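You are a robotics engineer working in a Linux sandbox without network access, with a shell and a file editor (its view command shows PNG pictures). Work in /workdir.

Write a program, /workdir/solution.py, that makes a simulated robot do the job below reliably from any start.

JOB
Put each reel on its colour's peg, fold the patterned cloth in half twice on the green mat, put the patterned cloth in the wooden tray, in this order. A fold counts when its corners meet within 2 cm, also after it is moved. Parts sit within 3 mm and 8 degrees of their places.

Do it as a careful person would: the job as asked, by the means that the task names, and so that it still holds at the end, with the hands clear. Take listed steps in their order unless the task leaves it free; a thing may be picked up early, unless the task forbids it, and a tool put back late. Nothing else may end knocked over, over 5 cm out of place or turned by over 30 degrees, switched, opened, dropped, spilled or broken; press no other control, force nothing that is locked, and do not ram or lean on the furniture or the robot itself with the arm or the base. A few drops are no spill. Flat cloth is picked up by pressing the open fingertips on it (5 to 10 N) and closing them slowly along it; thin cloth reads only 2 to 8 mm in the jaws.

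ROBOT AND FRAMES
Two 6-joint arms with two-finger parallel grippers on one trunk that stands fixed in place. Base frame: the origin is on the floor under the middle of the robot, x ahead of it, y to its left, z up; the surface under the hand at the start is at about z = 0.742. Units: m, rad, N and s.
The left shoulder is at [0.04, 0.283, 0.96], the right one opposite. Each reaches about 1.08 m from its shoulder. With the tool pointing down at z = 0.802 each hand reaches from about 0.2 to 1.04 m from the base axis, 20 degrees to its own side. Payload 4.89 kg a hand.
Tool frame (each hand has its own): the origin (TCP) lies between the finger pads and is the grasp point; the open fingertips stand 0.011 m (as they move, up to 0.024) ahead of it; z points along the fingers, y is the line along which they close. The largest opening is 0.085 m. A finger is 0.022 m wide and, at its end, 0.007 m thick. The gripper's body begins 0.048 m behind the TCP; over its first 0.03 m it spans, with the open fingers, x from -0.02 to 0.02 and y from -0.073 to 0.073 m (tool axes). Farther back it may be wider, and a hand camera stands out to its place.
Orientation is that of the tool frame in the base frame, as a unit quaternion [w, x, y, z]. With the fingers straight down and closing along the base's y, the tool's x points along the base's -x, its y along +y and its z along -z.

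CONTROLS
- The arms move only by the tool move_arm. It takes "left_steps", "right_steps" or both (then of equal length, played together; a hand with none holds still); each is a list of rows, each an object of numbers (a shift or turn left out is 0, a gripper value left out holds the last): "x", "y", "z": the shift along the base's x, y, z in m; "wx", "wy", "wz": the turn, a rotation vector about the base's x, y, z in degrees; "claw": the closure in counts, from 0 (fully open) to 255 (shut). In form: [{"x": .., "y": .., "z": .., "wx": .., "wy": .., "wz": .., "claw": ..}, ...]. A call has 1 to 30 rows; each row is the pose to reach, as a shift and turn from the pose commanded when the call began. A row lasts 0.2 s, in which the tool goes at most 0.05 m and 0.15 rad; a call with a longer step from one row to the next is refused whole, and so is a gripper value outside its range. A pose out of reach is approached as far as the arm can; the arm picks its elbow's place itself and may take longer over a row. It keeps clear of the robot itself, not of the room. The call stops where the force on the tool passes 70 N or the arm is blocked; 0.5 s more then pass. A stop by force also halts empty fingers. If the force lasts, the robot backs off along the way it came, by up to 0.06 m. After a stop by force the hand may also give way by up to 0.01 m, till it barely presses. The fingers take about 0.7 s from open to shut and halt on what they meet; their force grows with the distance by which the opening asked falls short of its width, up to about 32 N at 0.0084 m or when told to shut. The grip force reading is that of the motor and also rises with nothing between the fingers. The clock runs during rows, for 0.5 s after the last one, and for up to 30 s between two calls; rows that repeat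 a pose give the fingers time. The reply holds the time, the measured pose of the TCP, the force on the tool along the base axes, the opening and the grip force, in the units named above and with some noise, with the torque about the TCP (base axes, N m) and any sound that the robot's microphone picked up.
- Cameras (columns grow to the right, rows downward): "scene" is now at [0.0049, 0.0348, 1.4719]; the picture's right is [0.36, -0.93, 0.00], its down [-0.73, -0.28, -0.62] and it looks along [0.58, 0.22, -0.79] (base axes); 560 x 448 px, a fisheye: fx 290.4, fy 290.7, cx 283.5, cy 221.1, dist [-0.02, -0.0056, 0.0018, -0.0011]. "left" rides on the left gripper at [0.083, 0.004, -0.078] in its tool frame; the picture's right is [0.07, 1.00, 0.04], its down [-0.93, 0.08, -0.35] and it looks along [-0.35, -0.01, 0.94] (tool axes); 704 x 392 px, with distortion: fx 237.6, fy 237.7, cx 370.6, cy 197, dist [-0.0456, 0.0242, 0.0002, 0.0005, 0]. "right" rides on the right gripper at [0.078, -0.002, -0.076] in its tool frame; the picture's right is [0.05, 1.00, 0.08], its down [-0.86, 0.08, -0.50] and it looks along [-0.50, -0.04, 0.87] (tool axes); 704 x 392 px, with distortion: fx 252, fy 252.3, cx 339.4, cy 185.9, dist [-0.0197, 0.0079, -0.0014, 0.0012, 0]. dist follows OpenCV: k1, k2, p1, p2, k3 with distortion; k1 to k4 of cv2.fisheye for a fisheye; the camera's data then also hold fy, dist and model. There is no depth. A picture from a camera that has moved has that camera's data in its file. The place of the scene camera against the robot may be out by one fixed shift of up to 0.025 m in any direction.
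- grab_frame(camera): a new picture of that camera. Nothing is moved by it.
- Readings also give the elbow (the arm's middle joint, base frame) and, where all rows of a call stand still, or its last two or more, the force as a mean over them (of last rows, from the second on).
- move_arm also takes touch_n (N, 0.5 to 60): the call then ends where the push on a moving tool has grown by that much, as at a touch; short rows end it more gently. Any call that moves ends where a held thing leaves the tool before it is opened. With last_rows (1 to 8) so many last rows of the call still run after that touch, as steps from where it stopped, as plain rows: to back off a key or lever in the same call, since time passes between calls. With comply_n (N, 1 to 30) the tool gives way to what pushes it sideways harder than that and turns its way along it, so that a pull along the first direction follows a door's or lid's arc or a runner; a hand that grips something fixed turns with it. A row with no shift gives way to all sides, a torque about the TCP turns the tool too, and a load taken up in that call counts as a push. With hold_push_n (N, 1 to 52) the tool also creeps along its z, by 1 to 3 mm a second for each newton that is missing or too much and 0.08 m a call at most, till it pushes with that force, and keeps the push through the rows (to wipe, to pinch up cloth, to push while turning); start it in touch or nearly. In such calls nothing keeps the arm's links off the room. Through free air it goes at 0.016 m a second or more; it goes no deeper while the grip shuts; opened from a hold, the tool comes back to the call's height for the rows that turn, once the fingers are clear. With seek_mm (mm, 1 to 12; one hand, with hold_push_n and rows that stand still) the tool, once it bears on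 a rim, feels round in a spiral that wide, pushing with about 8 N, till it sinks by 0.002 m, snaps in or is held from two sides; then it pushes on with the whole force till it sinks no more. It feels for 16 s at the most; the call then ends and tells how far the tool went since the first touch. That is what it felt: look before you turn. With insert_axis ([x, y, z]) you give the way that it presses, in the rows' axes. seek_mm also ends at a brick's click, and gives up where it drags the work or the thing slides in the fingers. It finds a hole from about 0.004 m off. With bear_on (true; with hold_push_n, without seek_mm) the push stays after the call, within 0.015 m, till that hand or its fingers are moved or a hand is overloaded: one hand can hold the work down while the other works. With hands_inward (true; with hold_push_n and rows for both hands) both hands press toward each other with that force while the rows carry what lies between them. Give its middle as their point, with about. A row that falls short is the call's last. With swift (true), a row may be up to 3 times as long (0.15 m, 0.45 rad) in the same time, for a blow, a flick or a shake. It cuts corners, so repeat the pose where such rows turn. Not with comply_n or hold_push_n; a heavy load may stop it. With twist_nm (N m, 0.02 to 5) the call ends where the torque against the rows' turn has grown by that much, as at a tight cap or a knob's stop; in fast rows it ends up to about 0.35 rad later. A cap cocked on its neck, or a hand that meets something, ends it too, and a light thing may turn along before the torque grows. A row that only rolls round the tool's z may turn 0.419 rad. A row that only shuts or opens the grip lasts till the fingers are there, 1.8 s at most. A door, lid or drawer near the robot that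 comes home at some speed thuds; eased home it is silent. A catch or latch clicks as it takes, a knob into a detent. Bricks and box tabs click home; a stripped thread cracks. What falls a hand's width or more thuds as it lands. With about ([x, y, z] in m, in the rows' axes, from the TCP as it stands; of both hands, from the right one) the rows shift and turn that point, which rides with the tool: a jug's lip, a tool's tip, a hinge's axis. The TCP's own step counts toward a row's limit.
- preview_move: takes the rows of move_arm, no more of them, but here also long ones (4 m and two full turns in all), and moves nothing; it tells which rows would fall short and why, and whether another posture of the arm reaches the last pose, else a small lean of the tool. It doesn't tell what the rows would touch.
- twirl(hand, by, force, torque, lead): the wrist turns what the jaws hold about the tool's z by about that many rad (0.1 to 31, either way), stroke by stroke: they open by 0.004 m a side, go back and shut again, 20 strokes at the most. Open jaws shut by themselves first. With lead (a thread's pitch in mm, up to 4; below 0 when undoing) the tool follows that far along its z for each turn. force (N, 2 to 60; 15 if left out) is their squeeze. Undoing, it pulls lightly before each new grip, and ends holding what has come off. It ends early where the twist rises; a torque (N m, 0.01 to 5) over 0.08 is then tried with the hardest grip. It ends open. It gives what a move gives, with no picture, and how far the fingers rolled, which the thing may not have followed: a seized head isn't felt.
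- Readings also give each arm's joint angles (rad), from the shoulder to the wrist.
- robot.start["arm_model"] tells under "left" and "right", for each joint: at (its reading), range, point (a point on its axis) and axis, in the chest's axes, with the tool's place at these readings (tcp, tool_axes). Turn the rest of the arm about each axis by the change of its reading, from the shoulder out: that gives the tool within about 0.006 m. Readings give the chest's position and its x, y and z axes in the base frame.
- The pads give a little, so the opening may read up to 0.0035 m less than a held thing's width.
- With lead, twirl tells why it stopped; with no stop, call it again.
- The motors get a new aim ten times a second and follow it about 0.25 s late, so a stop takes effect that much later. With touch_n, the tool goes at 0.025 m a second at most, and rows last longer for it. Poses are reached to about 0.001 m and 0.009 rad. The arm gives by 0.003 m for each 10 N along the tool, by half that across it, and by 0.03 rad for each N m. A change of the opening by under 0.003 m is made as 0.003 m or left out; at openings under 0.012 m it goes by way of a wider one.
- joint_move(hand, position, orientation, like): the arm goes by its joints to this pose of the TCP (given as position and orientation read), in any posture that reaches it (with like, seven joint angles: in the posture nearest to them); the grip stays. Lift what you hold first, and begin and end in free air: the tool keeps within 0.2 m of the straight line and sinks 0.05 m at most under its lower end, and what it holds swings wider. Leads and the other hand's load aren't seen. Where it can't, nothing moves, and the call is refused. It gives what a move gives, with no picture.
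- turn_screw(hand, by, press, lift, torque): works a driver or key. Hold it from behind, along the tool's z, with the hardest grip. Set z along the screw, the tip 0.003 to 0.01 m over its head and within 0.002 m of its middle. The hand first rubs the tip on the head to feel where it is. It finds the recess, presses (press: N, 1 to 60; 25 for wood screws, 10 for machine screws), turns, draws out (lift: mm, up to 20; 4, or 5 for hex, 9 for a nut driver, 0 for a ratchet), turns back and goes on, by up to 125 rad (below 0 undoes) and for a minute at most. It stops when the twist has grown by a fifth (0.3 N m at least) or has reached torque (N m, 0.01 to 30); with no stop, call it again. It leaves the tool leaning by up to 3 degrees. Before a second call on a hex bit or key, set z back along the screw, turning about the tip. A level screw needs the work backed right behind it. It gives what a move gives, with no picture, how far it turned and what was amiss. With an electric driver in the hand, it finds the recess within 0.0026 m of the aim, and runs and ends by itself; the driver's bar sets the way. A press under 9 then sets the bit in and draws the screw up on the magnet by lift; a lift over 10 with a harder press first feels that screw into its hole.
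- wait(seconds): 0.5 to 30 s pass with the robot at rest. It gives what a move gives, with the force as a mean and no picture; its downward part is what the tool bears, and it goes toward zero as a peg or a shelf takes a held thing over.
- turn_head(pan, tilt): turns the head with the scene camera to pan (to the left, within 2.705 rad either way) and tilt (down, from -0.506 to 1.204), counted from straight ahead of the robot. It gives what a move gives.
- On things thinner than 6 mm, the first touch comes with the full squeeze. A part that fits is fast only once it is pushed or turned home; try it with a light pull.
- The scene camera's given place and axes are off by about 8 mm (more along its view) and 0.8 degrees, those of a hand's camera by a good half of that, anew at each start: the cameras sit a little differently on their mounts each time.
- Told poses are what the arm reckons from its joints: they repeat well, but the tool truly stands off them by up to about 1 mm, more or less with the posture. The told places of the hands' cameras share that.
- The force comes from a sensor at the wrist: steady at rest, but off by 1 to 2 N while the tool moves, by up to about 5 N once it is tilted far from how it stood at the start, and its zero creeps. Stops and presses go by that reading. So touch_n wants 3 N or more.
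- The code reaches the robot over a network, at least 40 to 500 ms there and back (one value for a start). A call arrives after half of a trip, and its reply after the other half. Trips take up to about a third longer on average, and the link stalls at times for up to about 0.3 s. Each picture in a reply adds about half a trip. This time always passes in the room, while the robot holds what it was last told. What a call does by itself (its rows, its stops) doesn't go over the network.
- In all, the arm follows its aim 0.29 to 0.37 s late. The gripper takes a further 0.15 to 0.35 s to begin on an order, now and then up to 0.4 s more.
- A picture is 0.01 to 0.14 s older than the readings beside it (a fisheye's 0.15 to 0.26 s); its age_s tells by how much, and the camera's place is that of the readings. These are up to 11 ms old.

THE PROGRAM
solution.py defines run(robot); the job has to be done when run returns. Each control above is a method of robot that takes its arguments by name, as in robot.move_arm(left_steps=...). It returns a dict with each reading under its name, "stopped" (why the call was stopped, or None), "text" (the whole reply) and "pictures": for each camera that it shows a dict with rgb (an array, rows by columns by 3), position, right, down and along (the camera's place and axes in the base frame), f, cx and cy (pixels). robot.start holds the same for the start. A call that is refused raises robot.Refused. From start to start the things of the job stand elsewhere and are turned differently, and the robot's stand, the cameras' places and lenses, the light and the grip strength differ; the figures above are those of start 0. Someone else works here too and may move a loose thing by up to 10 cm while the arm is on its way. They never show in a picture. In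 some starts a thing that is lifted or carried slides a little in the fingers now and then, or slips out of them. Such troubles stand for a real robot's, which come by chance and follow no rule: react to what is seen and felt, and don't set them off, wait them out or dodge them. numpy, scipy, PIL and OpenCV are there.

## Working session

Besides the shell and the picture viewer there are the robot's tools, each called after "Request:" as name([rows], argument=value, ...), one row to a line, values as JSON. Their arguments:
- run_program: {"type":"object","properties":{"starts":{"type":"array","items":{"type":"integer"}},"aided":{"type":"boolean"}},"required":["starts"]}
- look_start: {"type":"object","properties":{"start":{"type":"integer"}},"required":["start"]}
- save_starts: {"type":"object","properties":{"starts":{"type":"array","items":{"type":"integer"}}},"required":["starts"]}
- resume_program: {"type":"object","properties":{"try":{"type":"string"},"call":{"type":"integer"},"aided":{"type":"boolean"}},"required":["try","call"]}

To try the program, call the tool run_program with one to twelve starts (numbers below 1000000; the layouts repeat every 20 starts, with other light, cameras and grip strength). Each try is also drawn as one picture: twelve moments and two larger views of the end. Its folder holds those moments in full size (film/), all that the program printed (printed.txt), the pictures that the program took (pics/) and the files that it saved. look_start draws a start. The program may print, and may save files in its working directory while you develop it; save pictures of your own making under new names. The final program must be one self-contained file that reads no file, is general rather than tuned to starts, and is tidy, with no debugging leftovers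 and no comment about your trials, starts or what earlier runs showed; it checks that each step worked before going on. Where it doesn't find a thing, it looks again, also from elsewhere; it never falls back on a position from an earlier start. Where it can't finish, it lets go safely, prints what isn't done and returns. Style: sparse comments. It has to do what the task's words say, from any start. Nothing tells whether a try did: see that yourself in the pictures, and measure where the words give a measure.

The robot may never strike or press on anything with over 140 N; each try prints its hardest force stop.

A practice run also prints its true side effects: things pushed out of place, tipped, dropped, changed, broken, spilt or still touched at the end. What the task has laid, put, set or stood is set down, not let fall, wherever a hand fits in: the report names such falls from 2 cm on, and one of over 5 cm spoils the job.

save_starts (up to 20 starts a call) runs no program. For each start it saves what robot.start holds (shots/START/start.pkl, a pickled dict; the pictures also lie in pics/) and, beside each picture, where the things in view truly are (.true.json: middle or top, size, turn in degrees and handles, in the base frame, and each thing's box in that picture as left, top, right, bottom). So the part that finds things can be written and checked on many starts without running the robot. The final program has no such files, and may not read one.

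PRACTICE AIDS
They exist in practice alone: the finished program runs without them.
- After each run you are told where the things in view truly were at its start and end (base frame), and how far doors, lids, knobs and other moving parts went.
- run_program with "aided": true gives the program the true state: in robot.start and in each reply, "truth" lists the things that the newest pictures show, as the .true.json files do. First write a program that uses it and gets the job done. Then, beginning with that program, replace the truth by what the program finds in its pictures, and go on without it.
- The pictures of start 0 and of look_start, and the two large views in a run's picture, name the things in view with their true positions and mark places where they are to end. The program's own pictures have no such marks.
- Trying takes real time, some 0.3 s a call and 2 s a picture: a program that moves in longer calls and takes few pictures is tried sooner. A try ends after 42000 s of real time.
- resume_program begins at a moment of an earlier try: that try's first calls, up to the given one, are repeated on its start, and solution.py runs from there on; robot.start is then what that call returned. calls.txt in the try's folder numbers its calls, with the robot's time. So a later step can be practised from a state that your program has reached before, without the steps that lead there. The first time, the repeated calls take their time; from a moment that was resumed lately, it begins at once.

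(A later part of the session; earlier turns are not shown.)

View /tmp/m0.png

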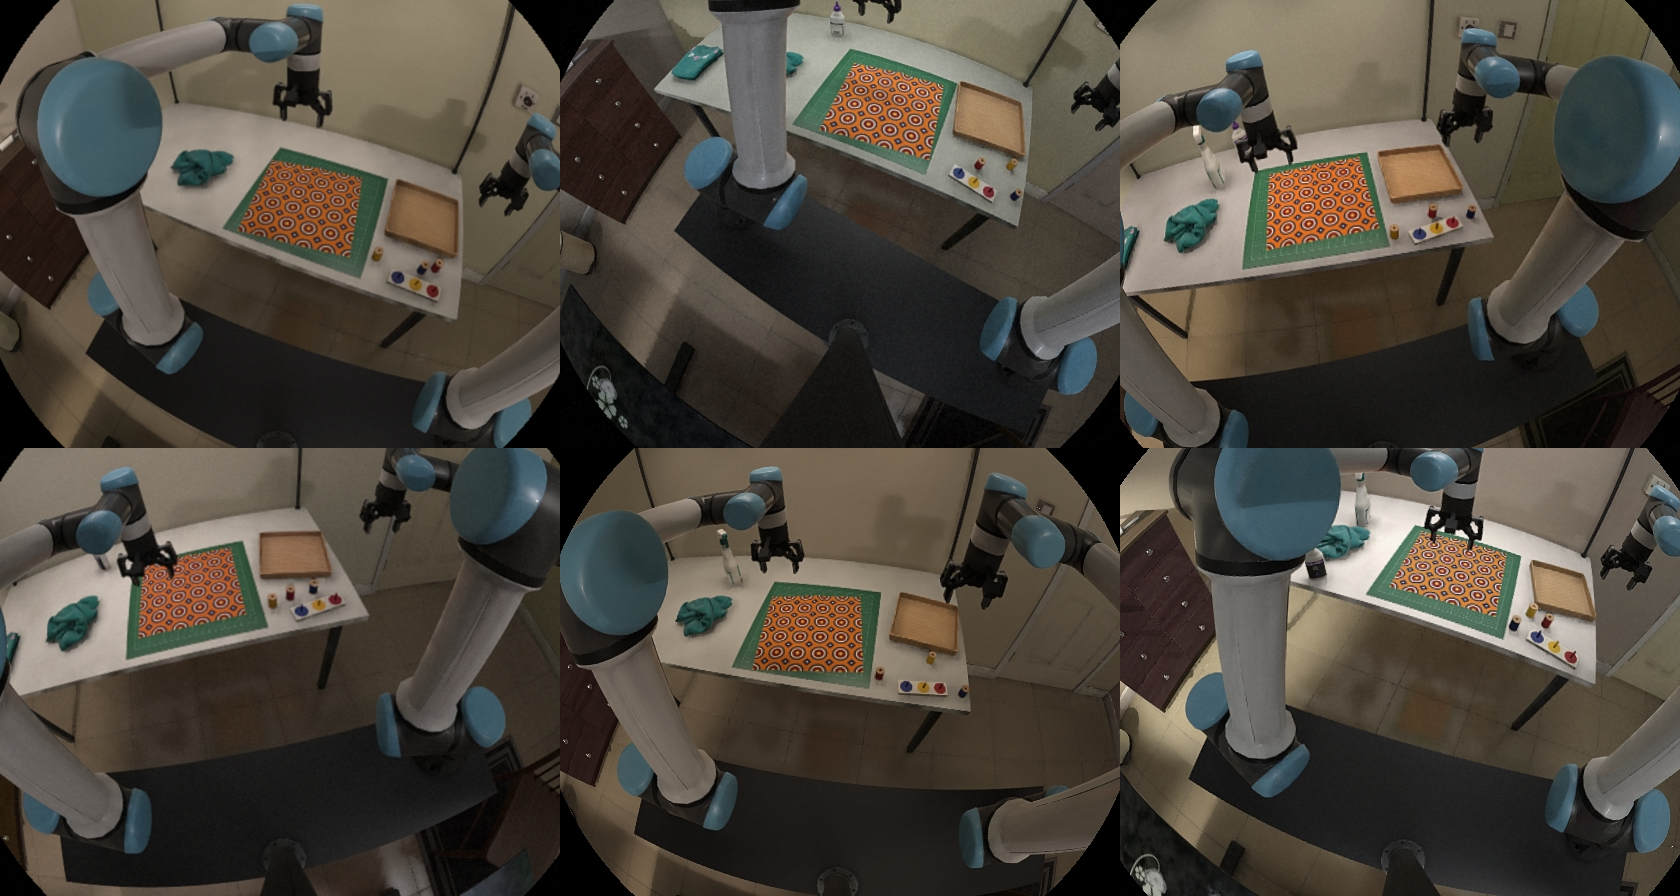

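View /tmp/m1.png

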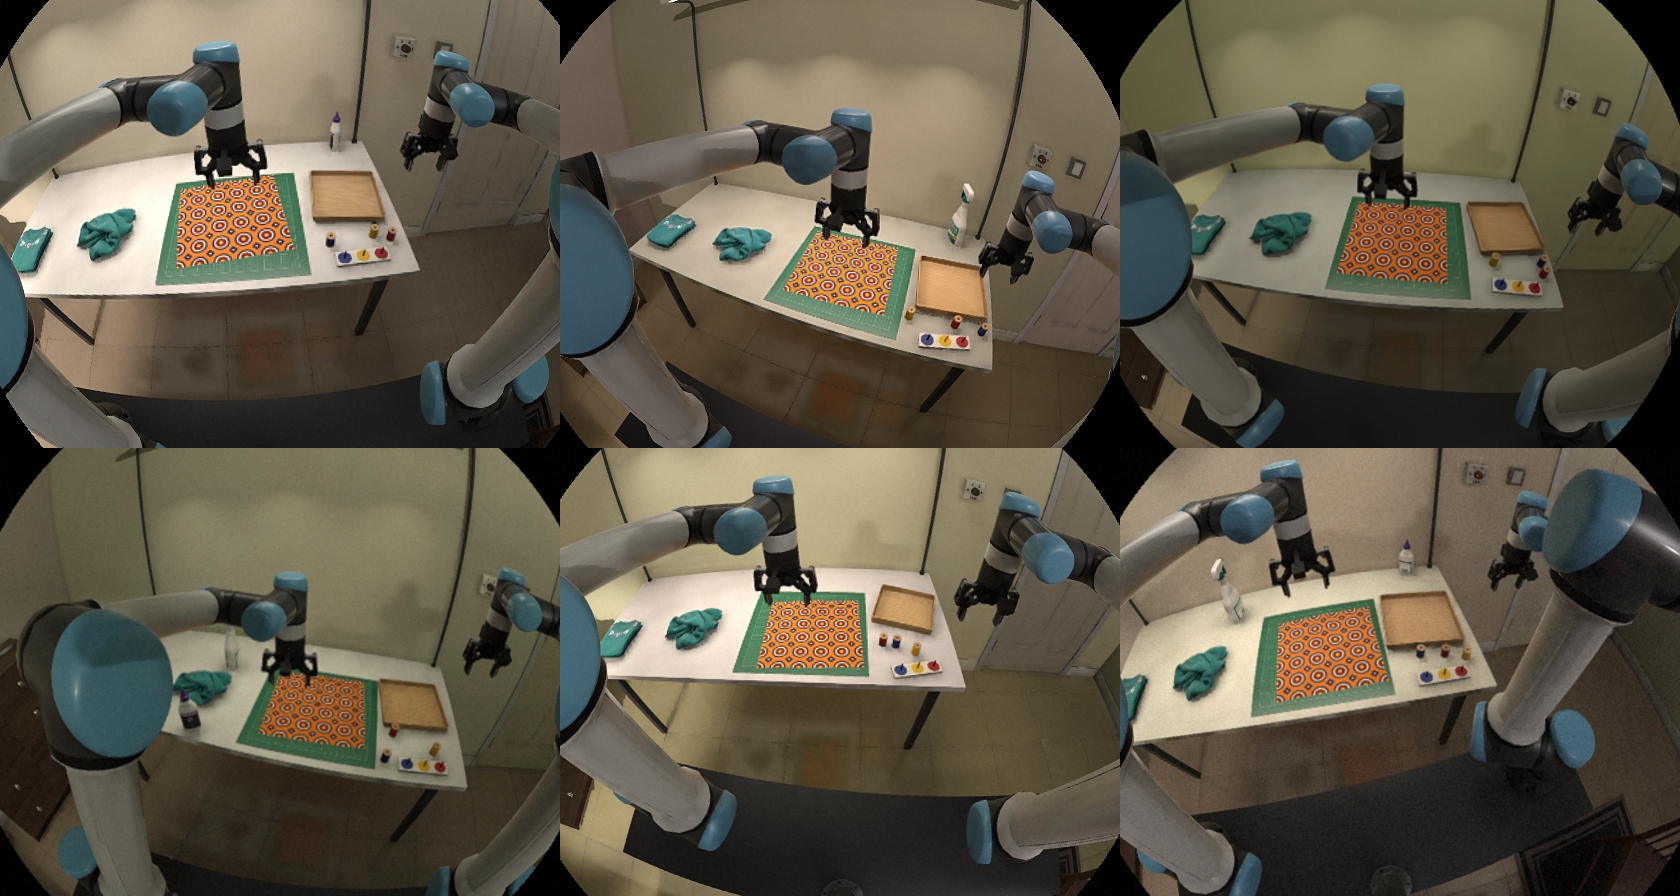

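View /tmp/m2.png

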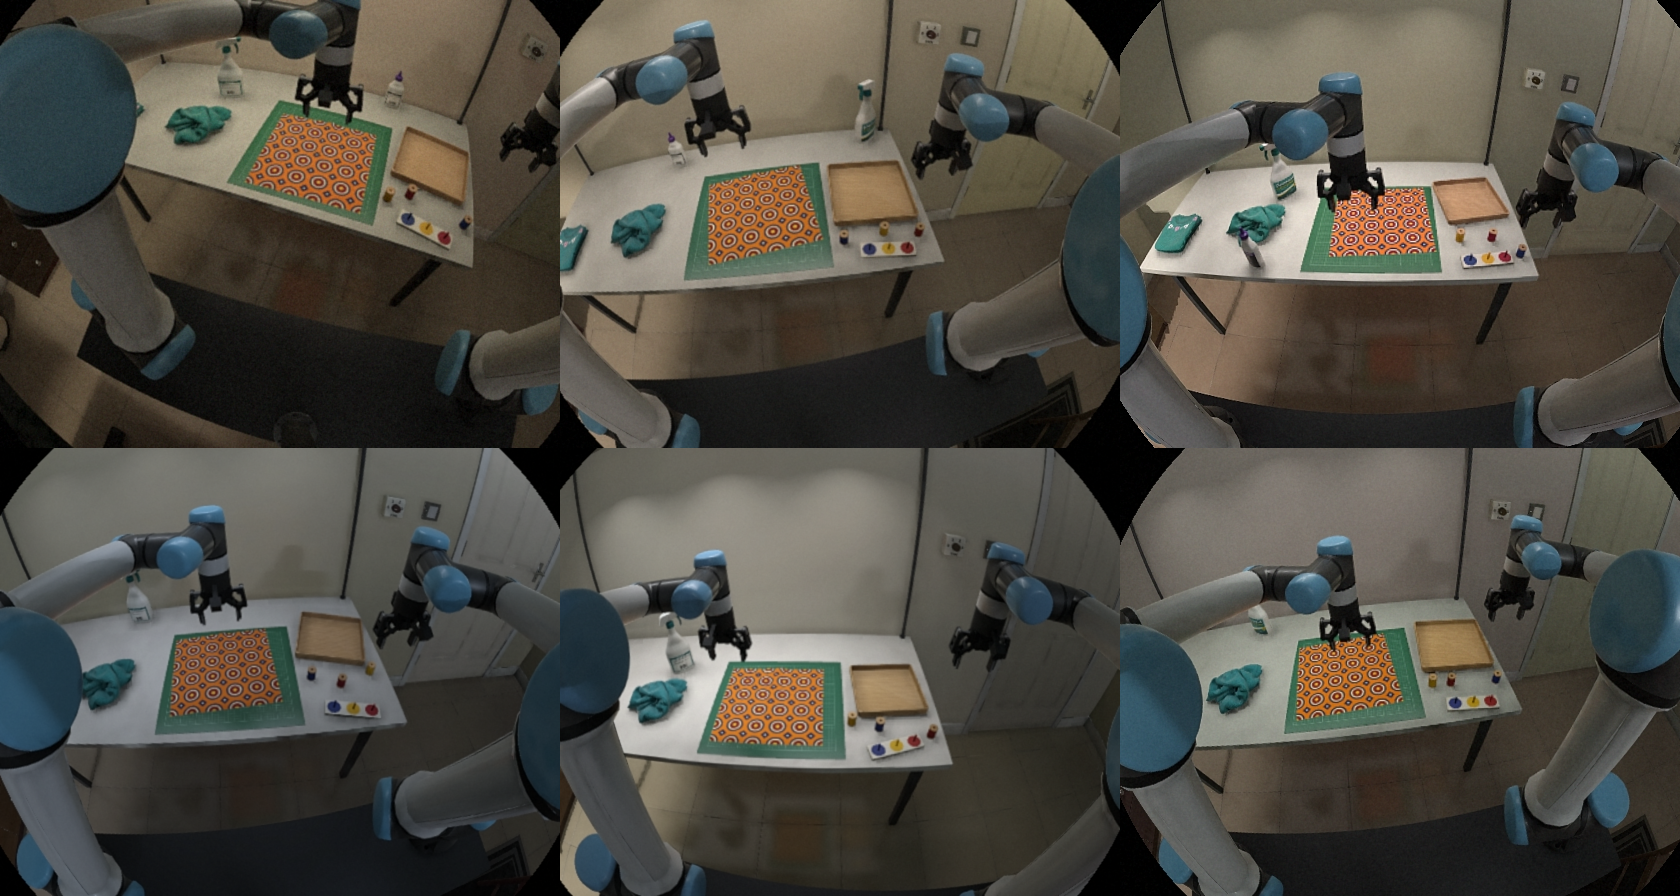

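```bash
mkdir -p /workdir/dev && cd /workdir && cat > dev/base0.py <<'E'
import time, pickle
import numpy as np
import cv2
from scipy.spatial.transform import Rotation as Rot, Slerp

DOWN = Rot.from_quat([0, 1, 0, 0])

def quat(q):
    return Rot.from_quat([q[1], q[2], q[3], q[0]])

def down(yaw=0.0, lean=0.0, toward=0.0):
    """fingers down, turned by yaw; tips lean by `lean` toward the heading `toward`"""
    ax = np.array([np.sin(toward), -np.cos(toward), 0.0])
    return Rot.from_rotvec(ax * lean) * Rot.from_rotvec([0, 0, yaw]) * DOWN

class Bot:
    def __init__(s, robot):
        s.r = robot
        s.last = robot.start
        s.cmd = {}
        s.sync()
    def sync(s, hands=('left', 'right')):
        for h in hands:
            s.cmd[h] = s.pose(h)
    def pose(s, h):
        return np.array(s.last[h + '_position']), quat(s.last[h + '_orientation'])
    def play(s, paths, **kw):
        n = max(len(p) for p in paths.values())
        paths = {h: p + [p[-1]] * (n - len(p)) for h, p in paths.items()}
        for i in range(0, n, 30):
            args = {}
            for h, p in paths.items():
                p0, r0 = s.cmd[h]
                rows = []
                for pos, rot, claw in p[i:i + 30]:
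                    d = pos - p0
                    w = (rot * r0.inv()).as_rotvec(degrees=True)
                    row = dict(zip(('x', 'y', 'z', 'wx', 'wy', 'wz'), map(float, [*d, *w])))
                    if claw is not None:
                        row['claw'] = float(claw)
                    rows.append(row)
                args[h + '_steps'] = rows
            s.last = s.r.move_arm(**args, **kw)
            for h, p in paths.items():
                s.cmd[h] = p[i:i + 30][-1][:2]
            if s.last['stopped'] or kw.get('hold_push_n'):
                s.sync(paths)
                if s.last['stopped']:
                    print('stopped:', s.last['stopped'])
                    break
        return s.last
    def line(s, h, pos=None, rot=None, claw=None, step=0.045, n=None, frm=None):
        p0, r0 = frm or s.cmd[h]
        pos = p0 if pos is None else np.array(pos, float)
        rot = r0 if rot is None else rot
        w = (rot * r0.inv()).as_rotvec()
        n = n or int(max(1, np.ceil(np.linalg.norm(pos - p0) / step), np.ceil(np.linalg.norm(w) / 0.14)))
        return [(p0 + (pos - p0) * k / n, Rot.from_rotvec(w * k / n) * r0, claw) for k in range(1, n + 1)]
    def go(s, h, pos=None, rot=None, claw=None, step=0.045, **kw):
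        return s.play({h: s.line(h, pos, rot, claw, step)}, **kw)
    def go2(s, goals, step=0.045, **kw):
        n = max(len(s.line(h, *g, step=step)) for h, g in goals.items())
        return s.play({h: s.line(h, *g, n=n) for h, g in goals.items()}, **kw)
    def look(s, cam):
        r = s.r.grab_frame(camera=cam)
        s.lastlook = r
        return r['pictures'][cam]

def things(r):
    t = r['truth']
    if isinstance(t, dict):
        t = t.get('things', t)
    return {x['name']: x for x in t}
E
cat > dev/e1.py <<'E'

def run(robot):
    b = Bot(robot)
    print(robot.start['truth'])
    T = things(robot.start)
    hc = np.array(T['reel holder']['centre'])
    t0 = time.time()
    r = b.go('right', hc + [0.05, 0, 0.2], down())
    print(r['text'], r.keys(), list(r['pictures']), time.time() - t0)
    b.look('right'); print(b.lastlook['text'], b.lastlook.keys(), time.time() - t0)
    r = b.go('right', hc + [0.02, 0, 0.1], down())
    b.look('right')
    r = b.go('right', hc + [0.0, 0, 0.05], down())
    print(r['text'], b.cmd['right'][0])
    b.look('right')
    c = np.array(T['yellow thread reel']['centre'])
    b.go('right', c + [0, 0, 0.1], down())
    b.look('right')
    b.go('right', c + [0, 0, 0.05], down(), 80)
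    b.look('right')
    r = b.go('right', c + [0, 0, 0.008], down())
    print(r['text'])
    b.look('right')
    r = b.go('right', claw=255)
    print(r['text'])
    b.look('right')
    b.go('right', c + [0, 0, 0.07], down())
    b.go('right', hc + [0, 0, 0.065], down())
    b.look('right')
    r = b.go('right', hc + [0, 0, 0.01], down(), touch_n=4)
    print(r['text'])
    b.look('right')
    print(b.lastlook['truth'])
    r = b.go('right', claw=100)
    b.go('right', hc + [0, 0, 0.1], down())
    b.look('right')
    print(b.lastlook['truth'])
    print(time.time() - t0)
E
cat dev/base0.py dev/e1.py > solution.py
```

```text
(no output)
```

Request:
run_program(starts=[0], aided=true)

```text
start 0: the program ran to its end; ended at 26 s after 22 calls; force stops 0; side effects: none; picture: runs/002_start0/film.png
truly, at the start (base frame, m): blue thread reel middle [0.511, -0.238, 0.764], turned 43.0 degrees; yellow thread reel middle [0.513, -0.086, 0.764], turned -180.0 degrees; red thread reel middle [0.533, -0.286, 0.764], turned -100.0 degrees; patterned cloth middle [0.649, 0.188, 0.745], its own corners [[0.844, 0.025, 0.744], [0.814, 0.38, 0.744], [0.455, 0.352, 0.744], [0.485, -0.006, 0.744]], 100% lying open; green mat top [0.665, 0.164, 0.744], turned 87.0 degrees; order tray top [0.73, -0.232, 0.748], turned -92.0 degrees; wooden tray middle [0.73, -0.232, 0.758], turned -92.0 degrees; reel holder middle [0.453, -0.223, 0.764], turned -96.0 degrees
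truly, at the end (base frame, m): blue thread reel middle [0.511, -0.238, 0.764], turned 43.0 degrees; yellow thread reel middle [0.453, -0.223, 0.776], turned -180.0 degrees; red thread reel middle [0.533, -0.286, 0.764], turned -100.0 degrees; patterned cloth middle [0.649, 0.188, 0.745], its own corners [[0.844, 0.025, 0.744], [0.814, 0.38, 0.744], [0.455, 0.352, 0.744], [0.485, -0.006, 0.744]], 100% lying open; green mat top [0.665, 0.164, 0.744], turned 87.0 degrees; order tray top [0.73, -0.232, 0.748], turned -92.0 degrees; reel holder middle [0.453, -0.223, 0.764], turned -96.0 degrees; wooden tray middle [0.73, -0.232, 0.758], turned -92.0 degrees
the tool got
[{'name': 'blue thread reel', 'centre': [0.511, -0.238, 0.764], 'size': [0.029, 0.029, 0.043], 'yaw': 43.0, 'tilt': 0, 'foot_top_z': [0.742, 0.785]}, {'name': 'yellow thread reel', 'centre': [0.453, -0.223, 0.776], 'size': [0.029, 0.029, 0.043], 'yaw': -180.0, 'tilt': 0, 'foot_top_z': [0.754, 0.797]}, {'name': 'red thread reel', 'centre': [0.533, -0.286, 0.764], 'size': [0.029, 0.029, 0.043], 'yaw': -100.0, 'tilt': 0, 'foot_top_z': [0.742, 0.785]}, {'name': 'patterned cloth', 'centre': [0.649, 0.188, 0.745], 'corners': [[0.455, 0.352, 0.744], [0.485, -0.006, 0.744], [0.844, 0.025, 0.744], [0.814, 0.38, 0.744]], 'top_z': 0.751, 'own_corners': [[0.844, 0.025, 0.744], [0.814, 0.38, 0.744], [0.455, 0.352, 0.744], [0.485, -0.006, 0.744]], 'lies_open': 1.0}, {'name': 'green mat', 'top': [0.665, 0.164, 0.744], 'size': [0.456, 0.456], 'yaw': 87.0}, {'name': 'order tray', 'top': [0.73, -0.232, 0.748], 'size': [0.255, 0.255], 'yaw': -92.0}, {'name': 'reel holder', 'centre': [0.453, -0.223, 0.764], 'size': [0.174, 0.051, 0.043], 'yaw': -96.0, 'tilt': 0, 'foot_top_z': [0.742, 0.785]}, {'name': 'wooden tray', 'centre':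 [0.73, -0.232, 0.758], 'size': [0.266, 0.266, 0.032], 'yaw': -92.0, 'tilt': 0, 'foot_top_z': [0.742, 0.775]}]
[{'name': 'blue thread reel', 'centre': [0.511, -0.238, 0.764], 'size': [0.029, 0.029, 0.043], 'yaw': 43.0, 'tilt': 0, 'foot_top_z': [0.742, 0.785]}, {'name': 'yellow thread reel', 'centre': [0.453, -0.223, 0.776], 'size': [0.029, 0.029, 0.043], 'yaw': -180.0, 'tilt': 0, 'foot_top_z': [0.754, 0.797]}, {'name': 'red thread reel', 'centre': [0.533, -0.286, 0.764], 'size': [0.029, 0.029, 0.043], 'yaw': -100.0, 'tilt': 0, 'foot_top_z': [0.742, 0.785]}, {'name': 'patterned cloth', 'centre': [0.649, 0.188, 0.745], 'corners': [[0.455, 0.352, 0.744], [0.485, -0.006, 0.744], [0.844, 0.025, 0.744], [0.814, 0.38, 0.744]], 'top_z': 0.751, 'own_corners': [[0.844, 0.025, 0.744], [0.814, 0.38, 0.744], [0.455, 0.352, 0.744], [0.485, -0.006, 0.744]], 'lies_open': 1.0}, {'name': 'green mat', 'top': [0.665, 0.164, 0.744], 'size': [0.456, 0.456], 'yaw': 87.0}, {'name': 'order tray', 'top': [0.73, -0.232, 0.748], 'size': [0.255, 0.255], 'yaw': -92.0}, {'name': 'reel holder', 'centre': [0.453, -0.223, 0.764], 'size': [0.174, 0.051, 0.043], 'yaw': -96.0, 'tilt': 0, 'foot_top_z': [0.742, 0.785]}, {'name': 'wooden tray', 'centre': [0.73, -0.232, 0.758], 'size': [0.266, 0.266, 0.032], 'yaw': -92.0, 'tilt': 0, 'foot_top_z': [0.742, 0.775]}]
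23.032257318496704
```

```bash
cd /workdir; ls runs/002_start0 runs/002_start0/*/; cat runs/002_start0/calls.txt; cut -c1-400 runs/002_start0/printed.txt | grep -v '^left_\|^chest\|^head' | head -90
```

```text
runs/002_start0:
calls.txt
film
film.png
pics
printed.txt
solution.py

runs/002_start0/film/:
00_0s.png
01_0s.png
02_6s.png
03_6s.png
04_12s.png
05_12s.png
06_18s.png
07_18s.png
08_24s.png
09_24s.png
10_26s.png
11_26s.png

runs/002_start0/pics/:
000_left.json
000_left.png
000_right.json
000_right.png
000_scene.json
000_scene.png
002_right.json
002_right.png
004_right.json
004_right.png
007_right.json
007_right.png
009_right.json
009_right.png
011_right.json
011_right.png
014_right.json
014_right.png
016_right.json
016_right.png
020_right.json
020_right.png
022_right.json
022_right.png
026_right.json
026_right.png
1 1.9 s move_arm
2 2.2 s grab_frame
3 4.0 s move_arm
4 4.4 s grab_frame
5 6.0 s move_arm
6 6.4 s grab_frame
7 8.4 s move_arm
8 8.8 s grab_frame
9 10.4 s move_arm
10 10.8 s grab_frame
11 12.2 s move_arm
12 12.6 s grab_frame
13 14.6 s move_arm
14 15.0 s grab_frame
15 16.5 s move_arm
16 18.4 s move_arm
17 18.8 s grab_frame
18 22.1 s move_arm
19 22.4 s grab_frame
20 24.3 s move_arm
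21 25.7 s move_arm
22 26.1 s grab_frame
[{'name': 'blue thread reel', 'centre': [0.511, -0.238, 0.764], 'size': [0.029, 0.029, 0.043], 'yaw': 43.0, 'tilt': 0, 'foot_top_z': [0.742, 0.785]}, {'name': 'yellow thread reel', 'centre': [0.513, -0.086, 0.764], 'size': [0.029, 0.029, 0.043], 'yaw': -180.0, 'tilt': 0, 'foot_top_z': [0.742, 0.785]}, {'name': 'red thread reel', 'centre': [0.533, -0.286, 0.764], 'size': [0.029, 0.029, 0.043], 'yaw
t: 1.9
right_position: [0.5029, -0.2227, 0.9636]
right_orientation: [0.001, 0.001, 1.0, -0.001]
right_wrist_force: [0.2, 0.6, -0.4]
right_wrist_torque: [-0.06, 0.03, -0.02]
right_opening: 0.0851
right_gripper_force: 0.0
right_joint angles: [0.14, 0.04, 0.0, 2.005, 2.047, 1.573, 0.141]
right_elbow: [0.076, -0.4111, 1.385]
right joints allow a turn about the tool's z of: [2.793, -3.142]
taken dict_keys(['stopped', 'text', 'taken', 'truth', 'pictures']) 1.7747735977172852
t: 6.0
right_position: [0.4532, -0.2225, 0.8138]
right_orientation: [0.0, 0.001, 1.0, 0.0]
right_wrist_force: [0.5, 0.8, -0.6]
right_wrist_torque: [-0.09, 0.06, 0.02]
right_opening: 0.0851
right_gripper_force: 0.1
right_joint angles: [0.155, 0.216, 0.0, 2.306, 2.522, 1.571, 0.157]
right_elbow: [0.1491, -0.3989, 1.3749]
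right joints allow a turn about the tool's z of: [2.793, -3.142]
t: 12.2
right_position: [0.5132, -0.0855, 0.7722]
right_orientation: [0.0, 0.001, 1.0, 0.0]
right_wrist_force: [-0.2, 0.3, 0.0]
right_wrist_torque: [-0.03, -0.04, 0.03]
right_opening: 0.0584
right_gripper_force: 0.0
right_joint angles: [0.396, 0.522, 0.0, 1.976, 2.499, 1.571, 0.396]
right_elbow: [0.253, -0.3318, 1.3281]
right joints allow a turn about the tool's z of: [2.618, -3.316]
t: 14.6
right_position: [0.5132, -0.0857, 0.772]
right_orientation: [0.0, 0.0, 1.0, 0.001]
right_wrist_force: [-0.1, 0.5, 0.1]
right_mean force: [0.01, 0.13, 0.2]
right_wrist_torque: [-0.01, 0.0, 0.02]
right_opening: 0.0283
right_gripper_force: 31.6
right_joint angles: [0.394, 0.524, 0.0, 1.977, 2.501, 1.569, 0.396]
right_elbow: [0.253, -0.3318, 1.3281]
right joints allow a turn about the tool's z of: [2.618, -3.316]
stopped: stopped in row 2 (right hand): the force on the tool changed by as much as was asked; the commanded pose now lies on the row's line, as far along as the tool got
t: 22.1
right_position: [0.4535, -0.2229, 0.7842]
right_orientation: [0.001, 0.0, 1.0, 0.001]
right_wrist_force: [0.3, 0.4, 0.8]
right_wrist_torque: [-0.03, -0.03, 0.02]
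right_opening: 0.0283
right_gripper_force: 31.9
right_joint angles: [0.154, 0.297, 0.0, 2.325, 2.623, 1.571, 0.155]
right_elbow: [0.1821, -0.3938, 1.366]
right joints allow a turn about the tool's z of: [2.793, -3.142]
stopped in row 2 (right hand): the force on the tool changed by as much as was asked; the commanded pose now lies on the row's line, as far along as the tool got
[{'name': 'blue thread reel', 'centre': [0.511, -0.238, 0.764], 'size': [0.029, 0.029, 0.043], 'yaw': 43.0, 'tilt': 0, 'foot_top_z': [0.742, 0.785]}, {'name': 'yellow thread reel', 'centre': [0.453, -0.223, 0.776], 'size': [0.029, 0.029, 0.043], 'yaw': -180.0, 'tilt': 0, 'foot_top_z': [0.754, 0.797]}, {'name': 'red thread reel', 'centre': [0.533, -0.286, 0.764], 'size': [0.029, 0.029, 0.043], 'yaw
[{'name': 'blue thread reel', 'centre': [0.511, -0.238, 0.764], 'size': [0.029, 0.029, 0.043], 'yaw': 43.0, 'tilt': 0, 'foot_top_z': [0.742, 0.785]}, {'name': 'yellow thread reel', 'centre': [0.453, -0.223, 0.776], 'size': [0.029, 0.029, 0.043], 'yaw': -180.0, 'tilt': 0, 'foot_top_z': [0.754, 0.797]}, {'name': 'red thread reel', 'centre': [0.533, -0.286, 0.764], 'size': [0.029, 0.029, 0.043], 'yaw
23.032257318496704
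```

View /workdir/runs/002_start0/film.png

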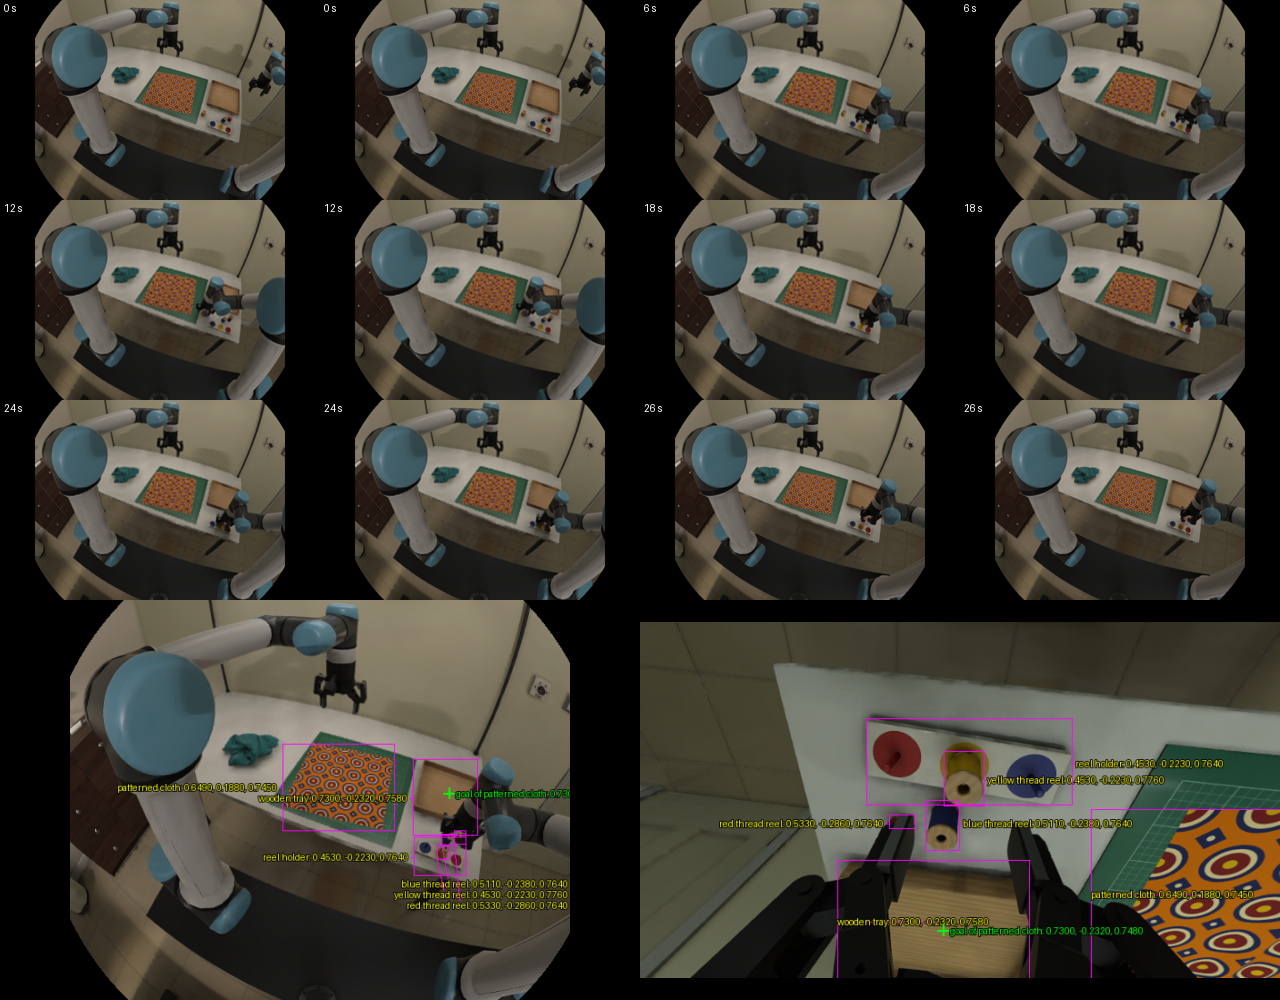

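```bash
cd /workdir; cat > mont.py <<'E'
import sys
from PIL import Image, ImageDraw
cols=int(sys.argv[1]); sc=float(sys.argv[2]); fs=sys.argv[3:]
ims=[Image.open(f).convert('RGB') for f in fs]
w=int(max(i.width for i in ims)*sc);h=int(max(i.height for i in ims)*sc)
M=Image.new('RGB',(w*cols,h*((len(ims)+cols-1)//cols)))
for k,(i,f) in enumerate(zip(ims,fs)):
    i=i.resize((int(i.width*sc),int(i.height*sc)),Image.LANCZOS)
    ImageDraw.Draw(i).text((3,3),f.replace('runs/','').replace('pics/',''),fill=(255,255,0))
    M.paste(i,(w*(k%cols),h*(k//cols)))
M.save('/tmp/m.png')
E
P=runs/002_start0/pics; python3 mont.py 2 1.1 $P/002_right.png $P/004_right.png $P/007_right.png $P/011_right.png $P/016_right.png $P/020_right.png
```

```text
(no output)
```

View /tmp/m.png

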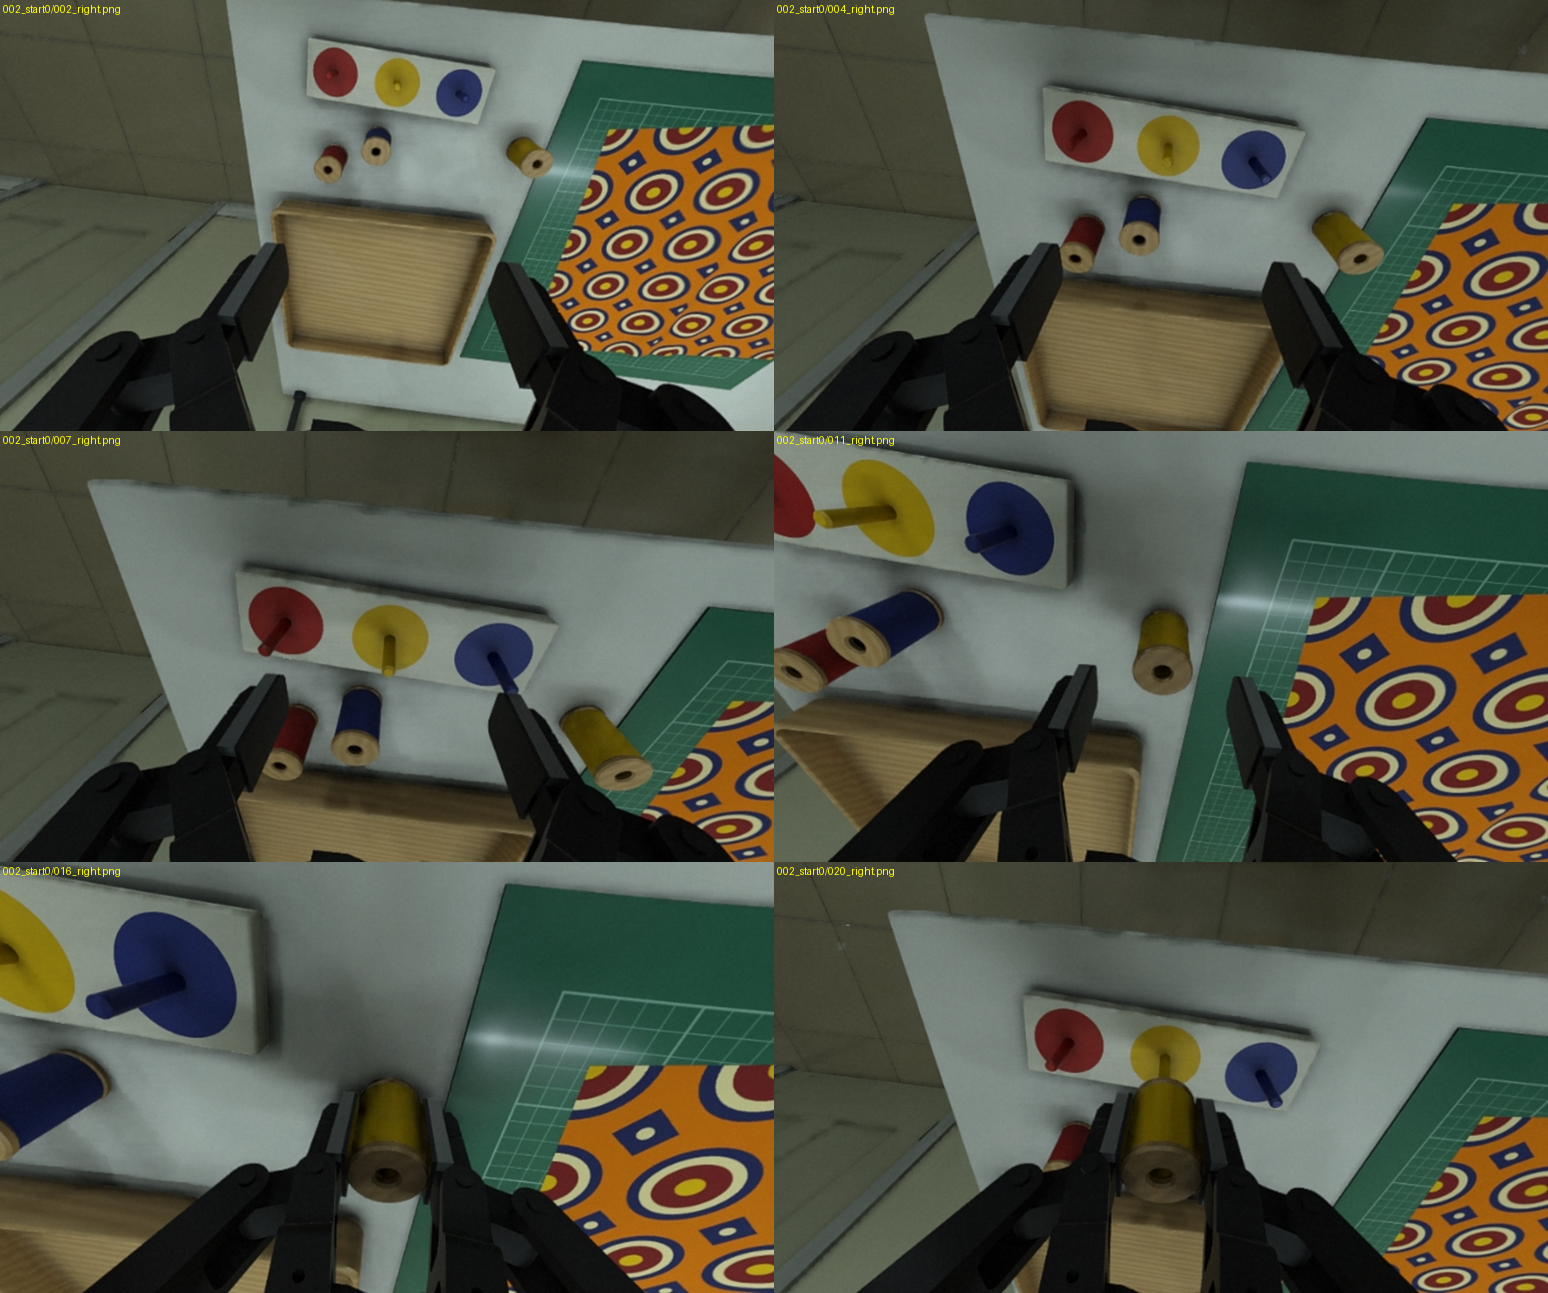

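```bash
cd /workdir; cat >> dev/base0.py <<'E'

def claw_for(w):
    return float(np.clip(np.interp(w, [0, 0.0584, 0.085], [230, 80, 0]), 0, 255))

def brief(r, tag=''):
    out = [tag, 't', r['t']]
    for h in ('left', 'right'):
        if h + '_position' in r:
            out += [h[0], r[h + '_position'], 'F', r.get(h + '_mean force', r[h + '_wrist_force']), 'op', r[h + '_opening']]
    print(*out, r['stopped'] or '')
    keys = ('t:', 'left_', 'right_', 'chest', 'head', 'left joints', 'right joints')
    for l in r['text'].split('\n'):
        if not l.startswith(keys):
            print('    |', l)
    c = things(r).get('patterned cloth') if 'truth' in r else None
    if c:
        print('     cloth', c['own_corners'], c['lies_open'], c['top_z'])
E
cat > dev/e2.py <<'E'

def run(robot):
    b = Bot(robot)
    T = things(robot.start)
    C = np.array(T['patterned cloth']['own_corners'])
    near = sorted(sorted(C.tolist())[:2], key=lambda p: -p[1]); far = sorted(sorted(C.tolist())[2:], key=lambda p: -p[1])
    N = dict(left=np.array(near[0]), right=np.array(near[1])); F = dict(left=np.array(far[0]), right=np.array(far[1]))
    u = F['left'] - N['left']; u /= np.linalg.norm(u); v = np.cross([0, 0, 1], u)
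    yaw = np.arctan2(u[1], u[0]); Z = np.array([0, 0, 1.0])
    H = ('left', 'right')
    G = dict(left=N['left'] - v * 0.02 + u * 0.015, right=N['right'] + v * 0.02 + u * 0.03)
    def looks():
        for c in H + ('scene',): b.look(c)
        c = things(b.lastlook).get('patterned cloth'); print('   LOOK', c['own_corners'], c['lies_open'], c['top_z'])
    t0 = time.time()
    brief(b.go2({h: (G[h] + Z * 0.04, down(yaw), claw_for(0.045)) for h in H}), 'above')
    for h in H:
        brief(b.go(h, G[h], touch_n=4), 'touch')
    looks()
    brief(b.play({h: [(*b.cmd[h], None)] * 4 + [(*b.cmd[h], c) for c in np.linspace(claw_for(0.045), 255, 14)] + [(*b.cmd[h], 255)] * 3 for h in H}, hold_push_n=7), 'pinch')
    looks()
    brief(b.go2({h: (G[h] + Z * 0.07 + u * 0.02, down(yaw), None) for h in H}, step=0.02), 'lift')
    looks()
    brief(b.go2({h: (G[h] + Z * 0.15 + u * 0.17, down(yaw), None) for h in H}, step=0.02), 'mid')
    looks()
    brief(b.go2({h: (G[h] + Z * 0.04 + u * 0.33, down(yaw), None) for h in H}, step=0.02), 'end')
    looks()
    brief(b.go2({h: (None, None, 100) for h in H}, step=0.02), 'open')
    looks()
    brief(b.go2({h: (G[h] + Z * 0.12 + u * 0.33, down(yaw), None) for h in H}, step=0.02), 'up')
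    looks()
    print(time.time() - t0)
E
cat dev/base0.py dev/e2.py > solution.py
```

```text
(no output)
```

Request:
run_program(starts=[0], aided=true)

```text
start 0: the program ran to its end; ended at 40 s after 30 calls; force stops 0; side effects: none; picture: runs/003_start0/film.png
truly, at the start (base frame, m): blue thread reel middle [0.511, -0.238, 0.764], turned 43.0 degrees; yellow thread reel middle [0.513, -0.086, 0.764], turned -180.0 degrees; red thread reel middle [0.533, -0.286, 0.764], turned -100.0 degrees; patterned cloth middle [0.649, 0.188, 0.745], its own corners [[0.844, 0.025, 0.744], [0.814, 0.38, 0.744], [0.455, 0.352, 0.744], [0.485, -0.006, 0.744]], 100% lying open; green mat top [0.665, 0.164, 0.744], turned 87.0 degrees; order tray top [0.73, -0.232, 0.748], turned -92.0 degrees; wooden tray middle [0.73, -0.232, 0.758], turned -92.0 degrees; reel holder middle [0.453, -0.223, 0.764], turned -96.0 degrees
truly, at the end (base frame, m): yellow thread reel middle [0.578, -0.092, 0.764], turned -175.0 degrees; patterned cloth middle [0.742, 0.252, 0.747], its own corners [[0.745, 0.028, 0.744], [0.964, 0.314, 0.742], [0.837, 0.309, 0.767], [0.585, 0.155, 0.745]], 67% lying open; green mat top [0.665, 0.164, 0.744], turned 87.0 degrees; teal t-shirt middle [0.673, 0.628, 0.768], its own corners (two of the hem, then the upper outer ends) [[0.69, 0.619, 0.743], [0.659, 0.679, 0.744], [0.639, 0.716, 0.748], [0.736, 0.552, 0.743]], the middle of its top edge [0.678, 0.743, 0.744], 24% lying open; wooden tray middle [0.73, -0.232, 0.758], turned -92.0 degrees
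0.744], [0.455, 0.352, 0.744], [0.485, -0.006, 0.744]] 1.0 0.751
pinch t 19.4 l [0.4721, 0.3322, 0.769] F [-0.18, -2.62, 7.33] op 0.0016 r [0.5136, 0.0174, 0.7691] F [-0.03, 3.32, 7.12] op 0.0 
     cloth [[0.812, 0.033, 0.744], [0.762, 0.388, 0.744], [0.453, 0.331, 0.746], [0.492, 0.009, 0.744]] 0.85 0.762
   LOOK [[0.812, 0.033, 0.744], [0.762, 0.388, 0.744], [0.453, 0.331, 0.746], [0.492, 0.009, 0.744]] 0.85 0.761
stopped: stopped in row 3 (right hand): the held thing left the tool; the commanded pose is now the measured one
lift t 22.5 l [0.4881, 0.3352, 0.8052] F [0.8, -0.4, -0.5] op 0.0016 r [0.5304, 0.0162, 0.8029] F [0.0, 1.1, -1.0] op 0.0 stopped in row 3 (right hand): the held thing left the tool; the commanded pose is now the measured one
    | stopped in row 3 (right hand): the held thing left the tool; the commanded pose is now the measured one
     cloth [[0.803, 0.028, 0.744], [0.775, 0.387, 0.744], [0.469, 0.334, 0.783], [0.48, 0.027, 0.744]] 0.85 0.797
   LOOK [[0.803, 0.028, 0.744], [0.775, 0.387, 0.744], [0.469, 0.334, 0.783], [0.48, 0.027, 0.744]] 0.85 0.797
mid t 27.0 l [0.641, 0.3459, 0.894] F [0.0, 0.1, -0.6] op 0.0016 r [0.6824, 0.0295, 0.8936] F [0.0, 1.1, -0.4] op 0.0 
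     cloth [[0.764, 0.015, 0.744], [0.883, 0.354, 0.744], [0.621, 0.345, 0.871], [0.464, 0.142, 0.746]] 0.73 0.883
   LOOK [[0.764, 0.015, 0.744], [0.883, 0.354, 0.744], [0.621, 0.345, 0.871], [0.464, 0.142, 0.746]] 0.73 0.883
end t 31.6 l [0.8005, 0.3587, 0.7839] F [0.2, -0.4, 0.0] op 0.0016 r [0.842, 0.0419, 0.784] F [-0.5, 0.6, -0.2] op 0.0 
     cloth [[0.745, 0.028, 0.744], [0.964, 0.314, 0.742], [0.781, 0.358, 0.762], [0.585, 0.156, 0.745]] 0.66 0.774
   LOOK [[0.745, 0.028, 0.744], [0.964, 0.314, 0.742], [0.781, 0.358, 0.762], [0.585, 0.156, 0.745]] 0.66 0.774
open t 35.2 l [0.8003, 0.3588, 0.7842] F [0.47, 0.04, 0.08] op 0.052 r [0.8421, 0.0418, 0.7839] F [-0.32, 0.48, -0.2] op 0.052 
     cloth [[0.745, 0.028, 0.744], [0.964, 0.314, 0.742], [0.83, 0.32, 0.78], [0.585, 0.155, 0.745]] 0.67 0.78
   LOOK [[0.745, 0.028, 0.744], [0.964, 0.314, 0.742], [0.83, 0.319, 0.78], [0.585, 0.155, 0.745]] 0.67 0.78
up t 38.6 l [0.8001, 0.3589, 0.8644] F [0.2, 0.4, -1.1] op 0.052 r [0.8418, 0.0419, 0.8641] F [0.1, 0.3, -1.0] op 0.052 
     cloth [[0.745, 0.028, 0.744], [0.964, 0.314, 0.742], [0.837, 0.309, 0.768], [0.585, 0.155, 0.745]] 0.67 0.77
   LOOK [[0.745, 0.028, 0.744], [0.964, 0.314, 0.742], [0.837, 0.309, 0.767], [0.585, 0.155, 0.745]] 0.67 0.77
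155.9966595172882
```

```bash
cd /workdir; head -12 runs/003_start0/printed.txt; P=runs/003_start0/pics; ls $P/*.png | tr '\n' ' '; python3 mont.py 3 0.85 $(ls $P/*.png | tail -n +4 | head -15)
```

```text
above t 3.2 l [0.4716, 0.3332, 0.7836] F [0.2, -0.5, 0.6] op 0.0471 r [0.5136, 0.0167, 0.7833] F [0.0, -0.1, 0.1] op 0.0471 
     cloth [[0.844, 0.025, 0.744], [0.814, 0.38, 0.744], [0.455, 0.352, 0.744], [0.485, -0.006, 0.744]] 1.0 0.751
stopped: stopped in row 1 (left hand): the force on the tool changed by as much as was asked; the commanded pose now lies on the row's line, as far along as the tool got
touch t 5.3 l [0.4721, 0.3329, 0.7662] F [0.5, 0.4, 2.0] op 0.0471 r [0.5137, 0.0162, 0.7835] F [-0.3, -0.1, -0.3] op 0.0471 stopped in row 1 (left hand): the force on the tool changed by as much as was asked; the commanded pose now lies on the row's line, as far along as the tool got
    | stopped in row 1 (left hand): the force on the tool changed by as much as was asked; the commanded pose now lies on the row's line, as far along as the tool got
     cloth [[0.844, 0.025, 0.744], [0.814, 0.381, 0.744], [0.455, 0.352, 0.744], [0.485, -0.006, 0.744]] 1.0 0.751
stopped: stopped in row 1 (right hand): the force on the tool changed by as much as was asked; the commanded pose now lies on the row's line, as far along as the tool got
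touch t 7.3 l [0.472, 0.3327, 0.7663] F [0.2, -0.2, 1.0] op 0.0471 r [0.5135, 0.0164, 0.7665] F [-0.3, 0.5, 0.1] op 0.0471 stopped in row 1 (right hand): the force on the tool changed by as much as was asked; the commanded pose now lies on the row's line, as far along as the tool got
    | stopped in row 1 (right hand): the force on the tool changed by as much as was asked; the commanded pose now lies on the row's line, as far along as the tool got
     cloth [[0.844, 0.025, 0.744], [0.814, 0.381, 0.744], [0.455, 0.352, 0.744], [0.485, -0.006, 0.744]] 1.0 0.751
   LOOK [[0.844, 0.025, 0.744], [0.814, 0.381, 0.744], [0.455, 0.352, 0.744], [0.485, -0.006, 0.744]] 1.0 0.751
pinch t 19.4 l [0.4721, 0.3322, 0.769] F [-0.18, -2.62, 7.33] op 0.0016 r [0.5136, 0.0174, 0.7691] F [-0.03, 3.32, 7.12] op 0.0 
runs/003_start0/pics/000_left.png runs/003_start0/pics/000_right.png runs/003_start0/pics/000_scene.png runs/003_start0/pics/005_left.png runs/003_start0/pics/006_right.png runs/003_start0/pics/007_scene.png runs/003_start0/pics/010_left.png runs/003_start0/pics/011_right.png runs/003_start0/pics/012_scene.png runs/003_start0/pics/014_left.png runs/003_start0/pics/015_right.png runs/003_start0/pics/016_scene.png runs/003_start0/pics/018_left.png runs/003_start0/pics/019_right.png runs/003_start0/pics/020_scene.png runs/003_start0/pics/022_left.png runs/003_start0/pics/023_right.png runs/003_start0/pics/024_scene.png runs/003_start0/pics/026_left.png runs/003_start0/pics/027_right.png runs/003_start0/pics/028_scene.png runs/003_start0/pics/030_left.png runs/003_start0/pics/031_right.png runs/003_start0/pics/032_scene.png 
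```

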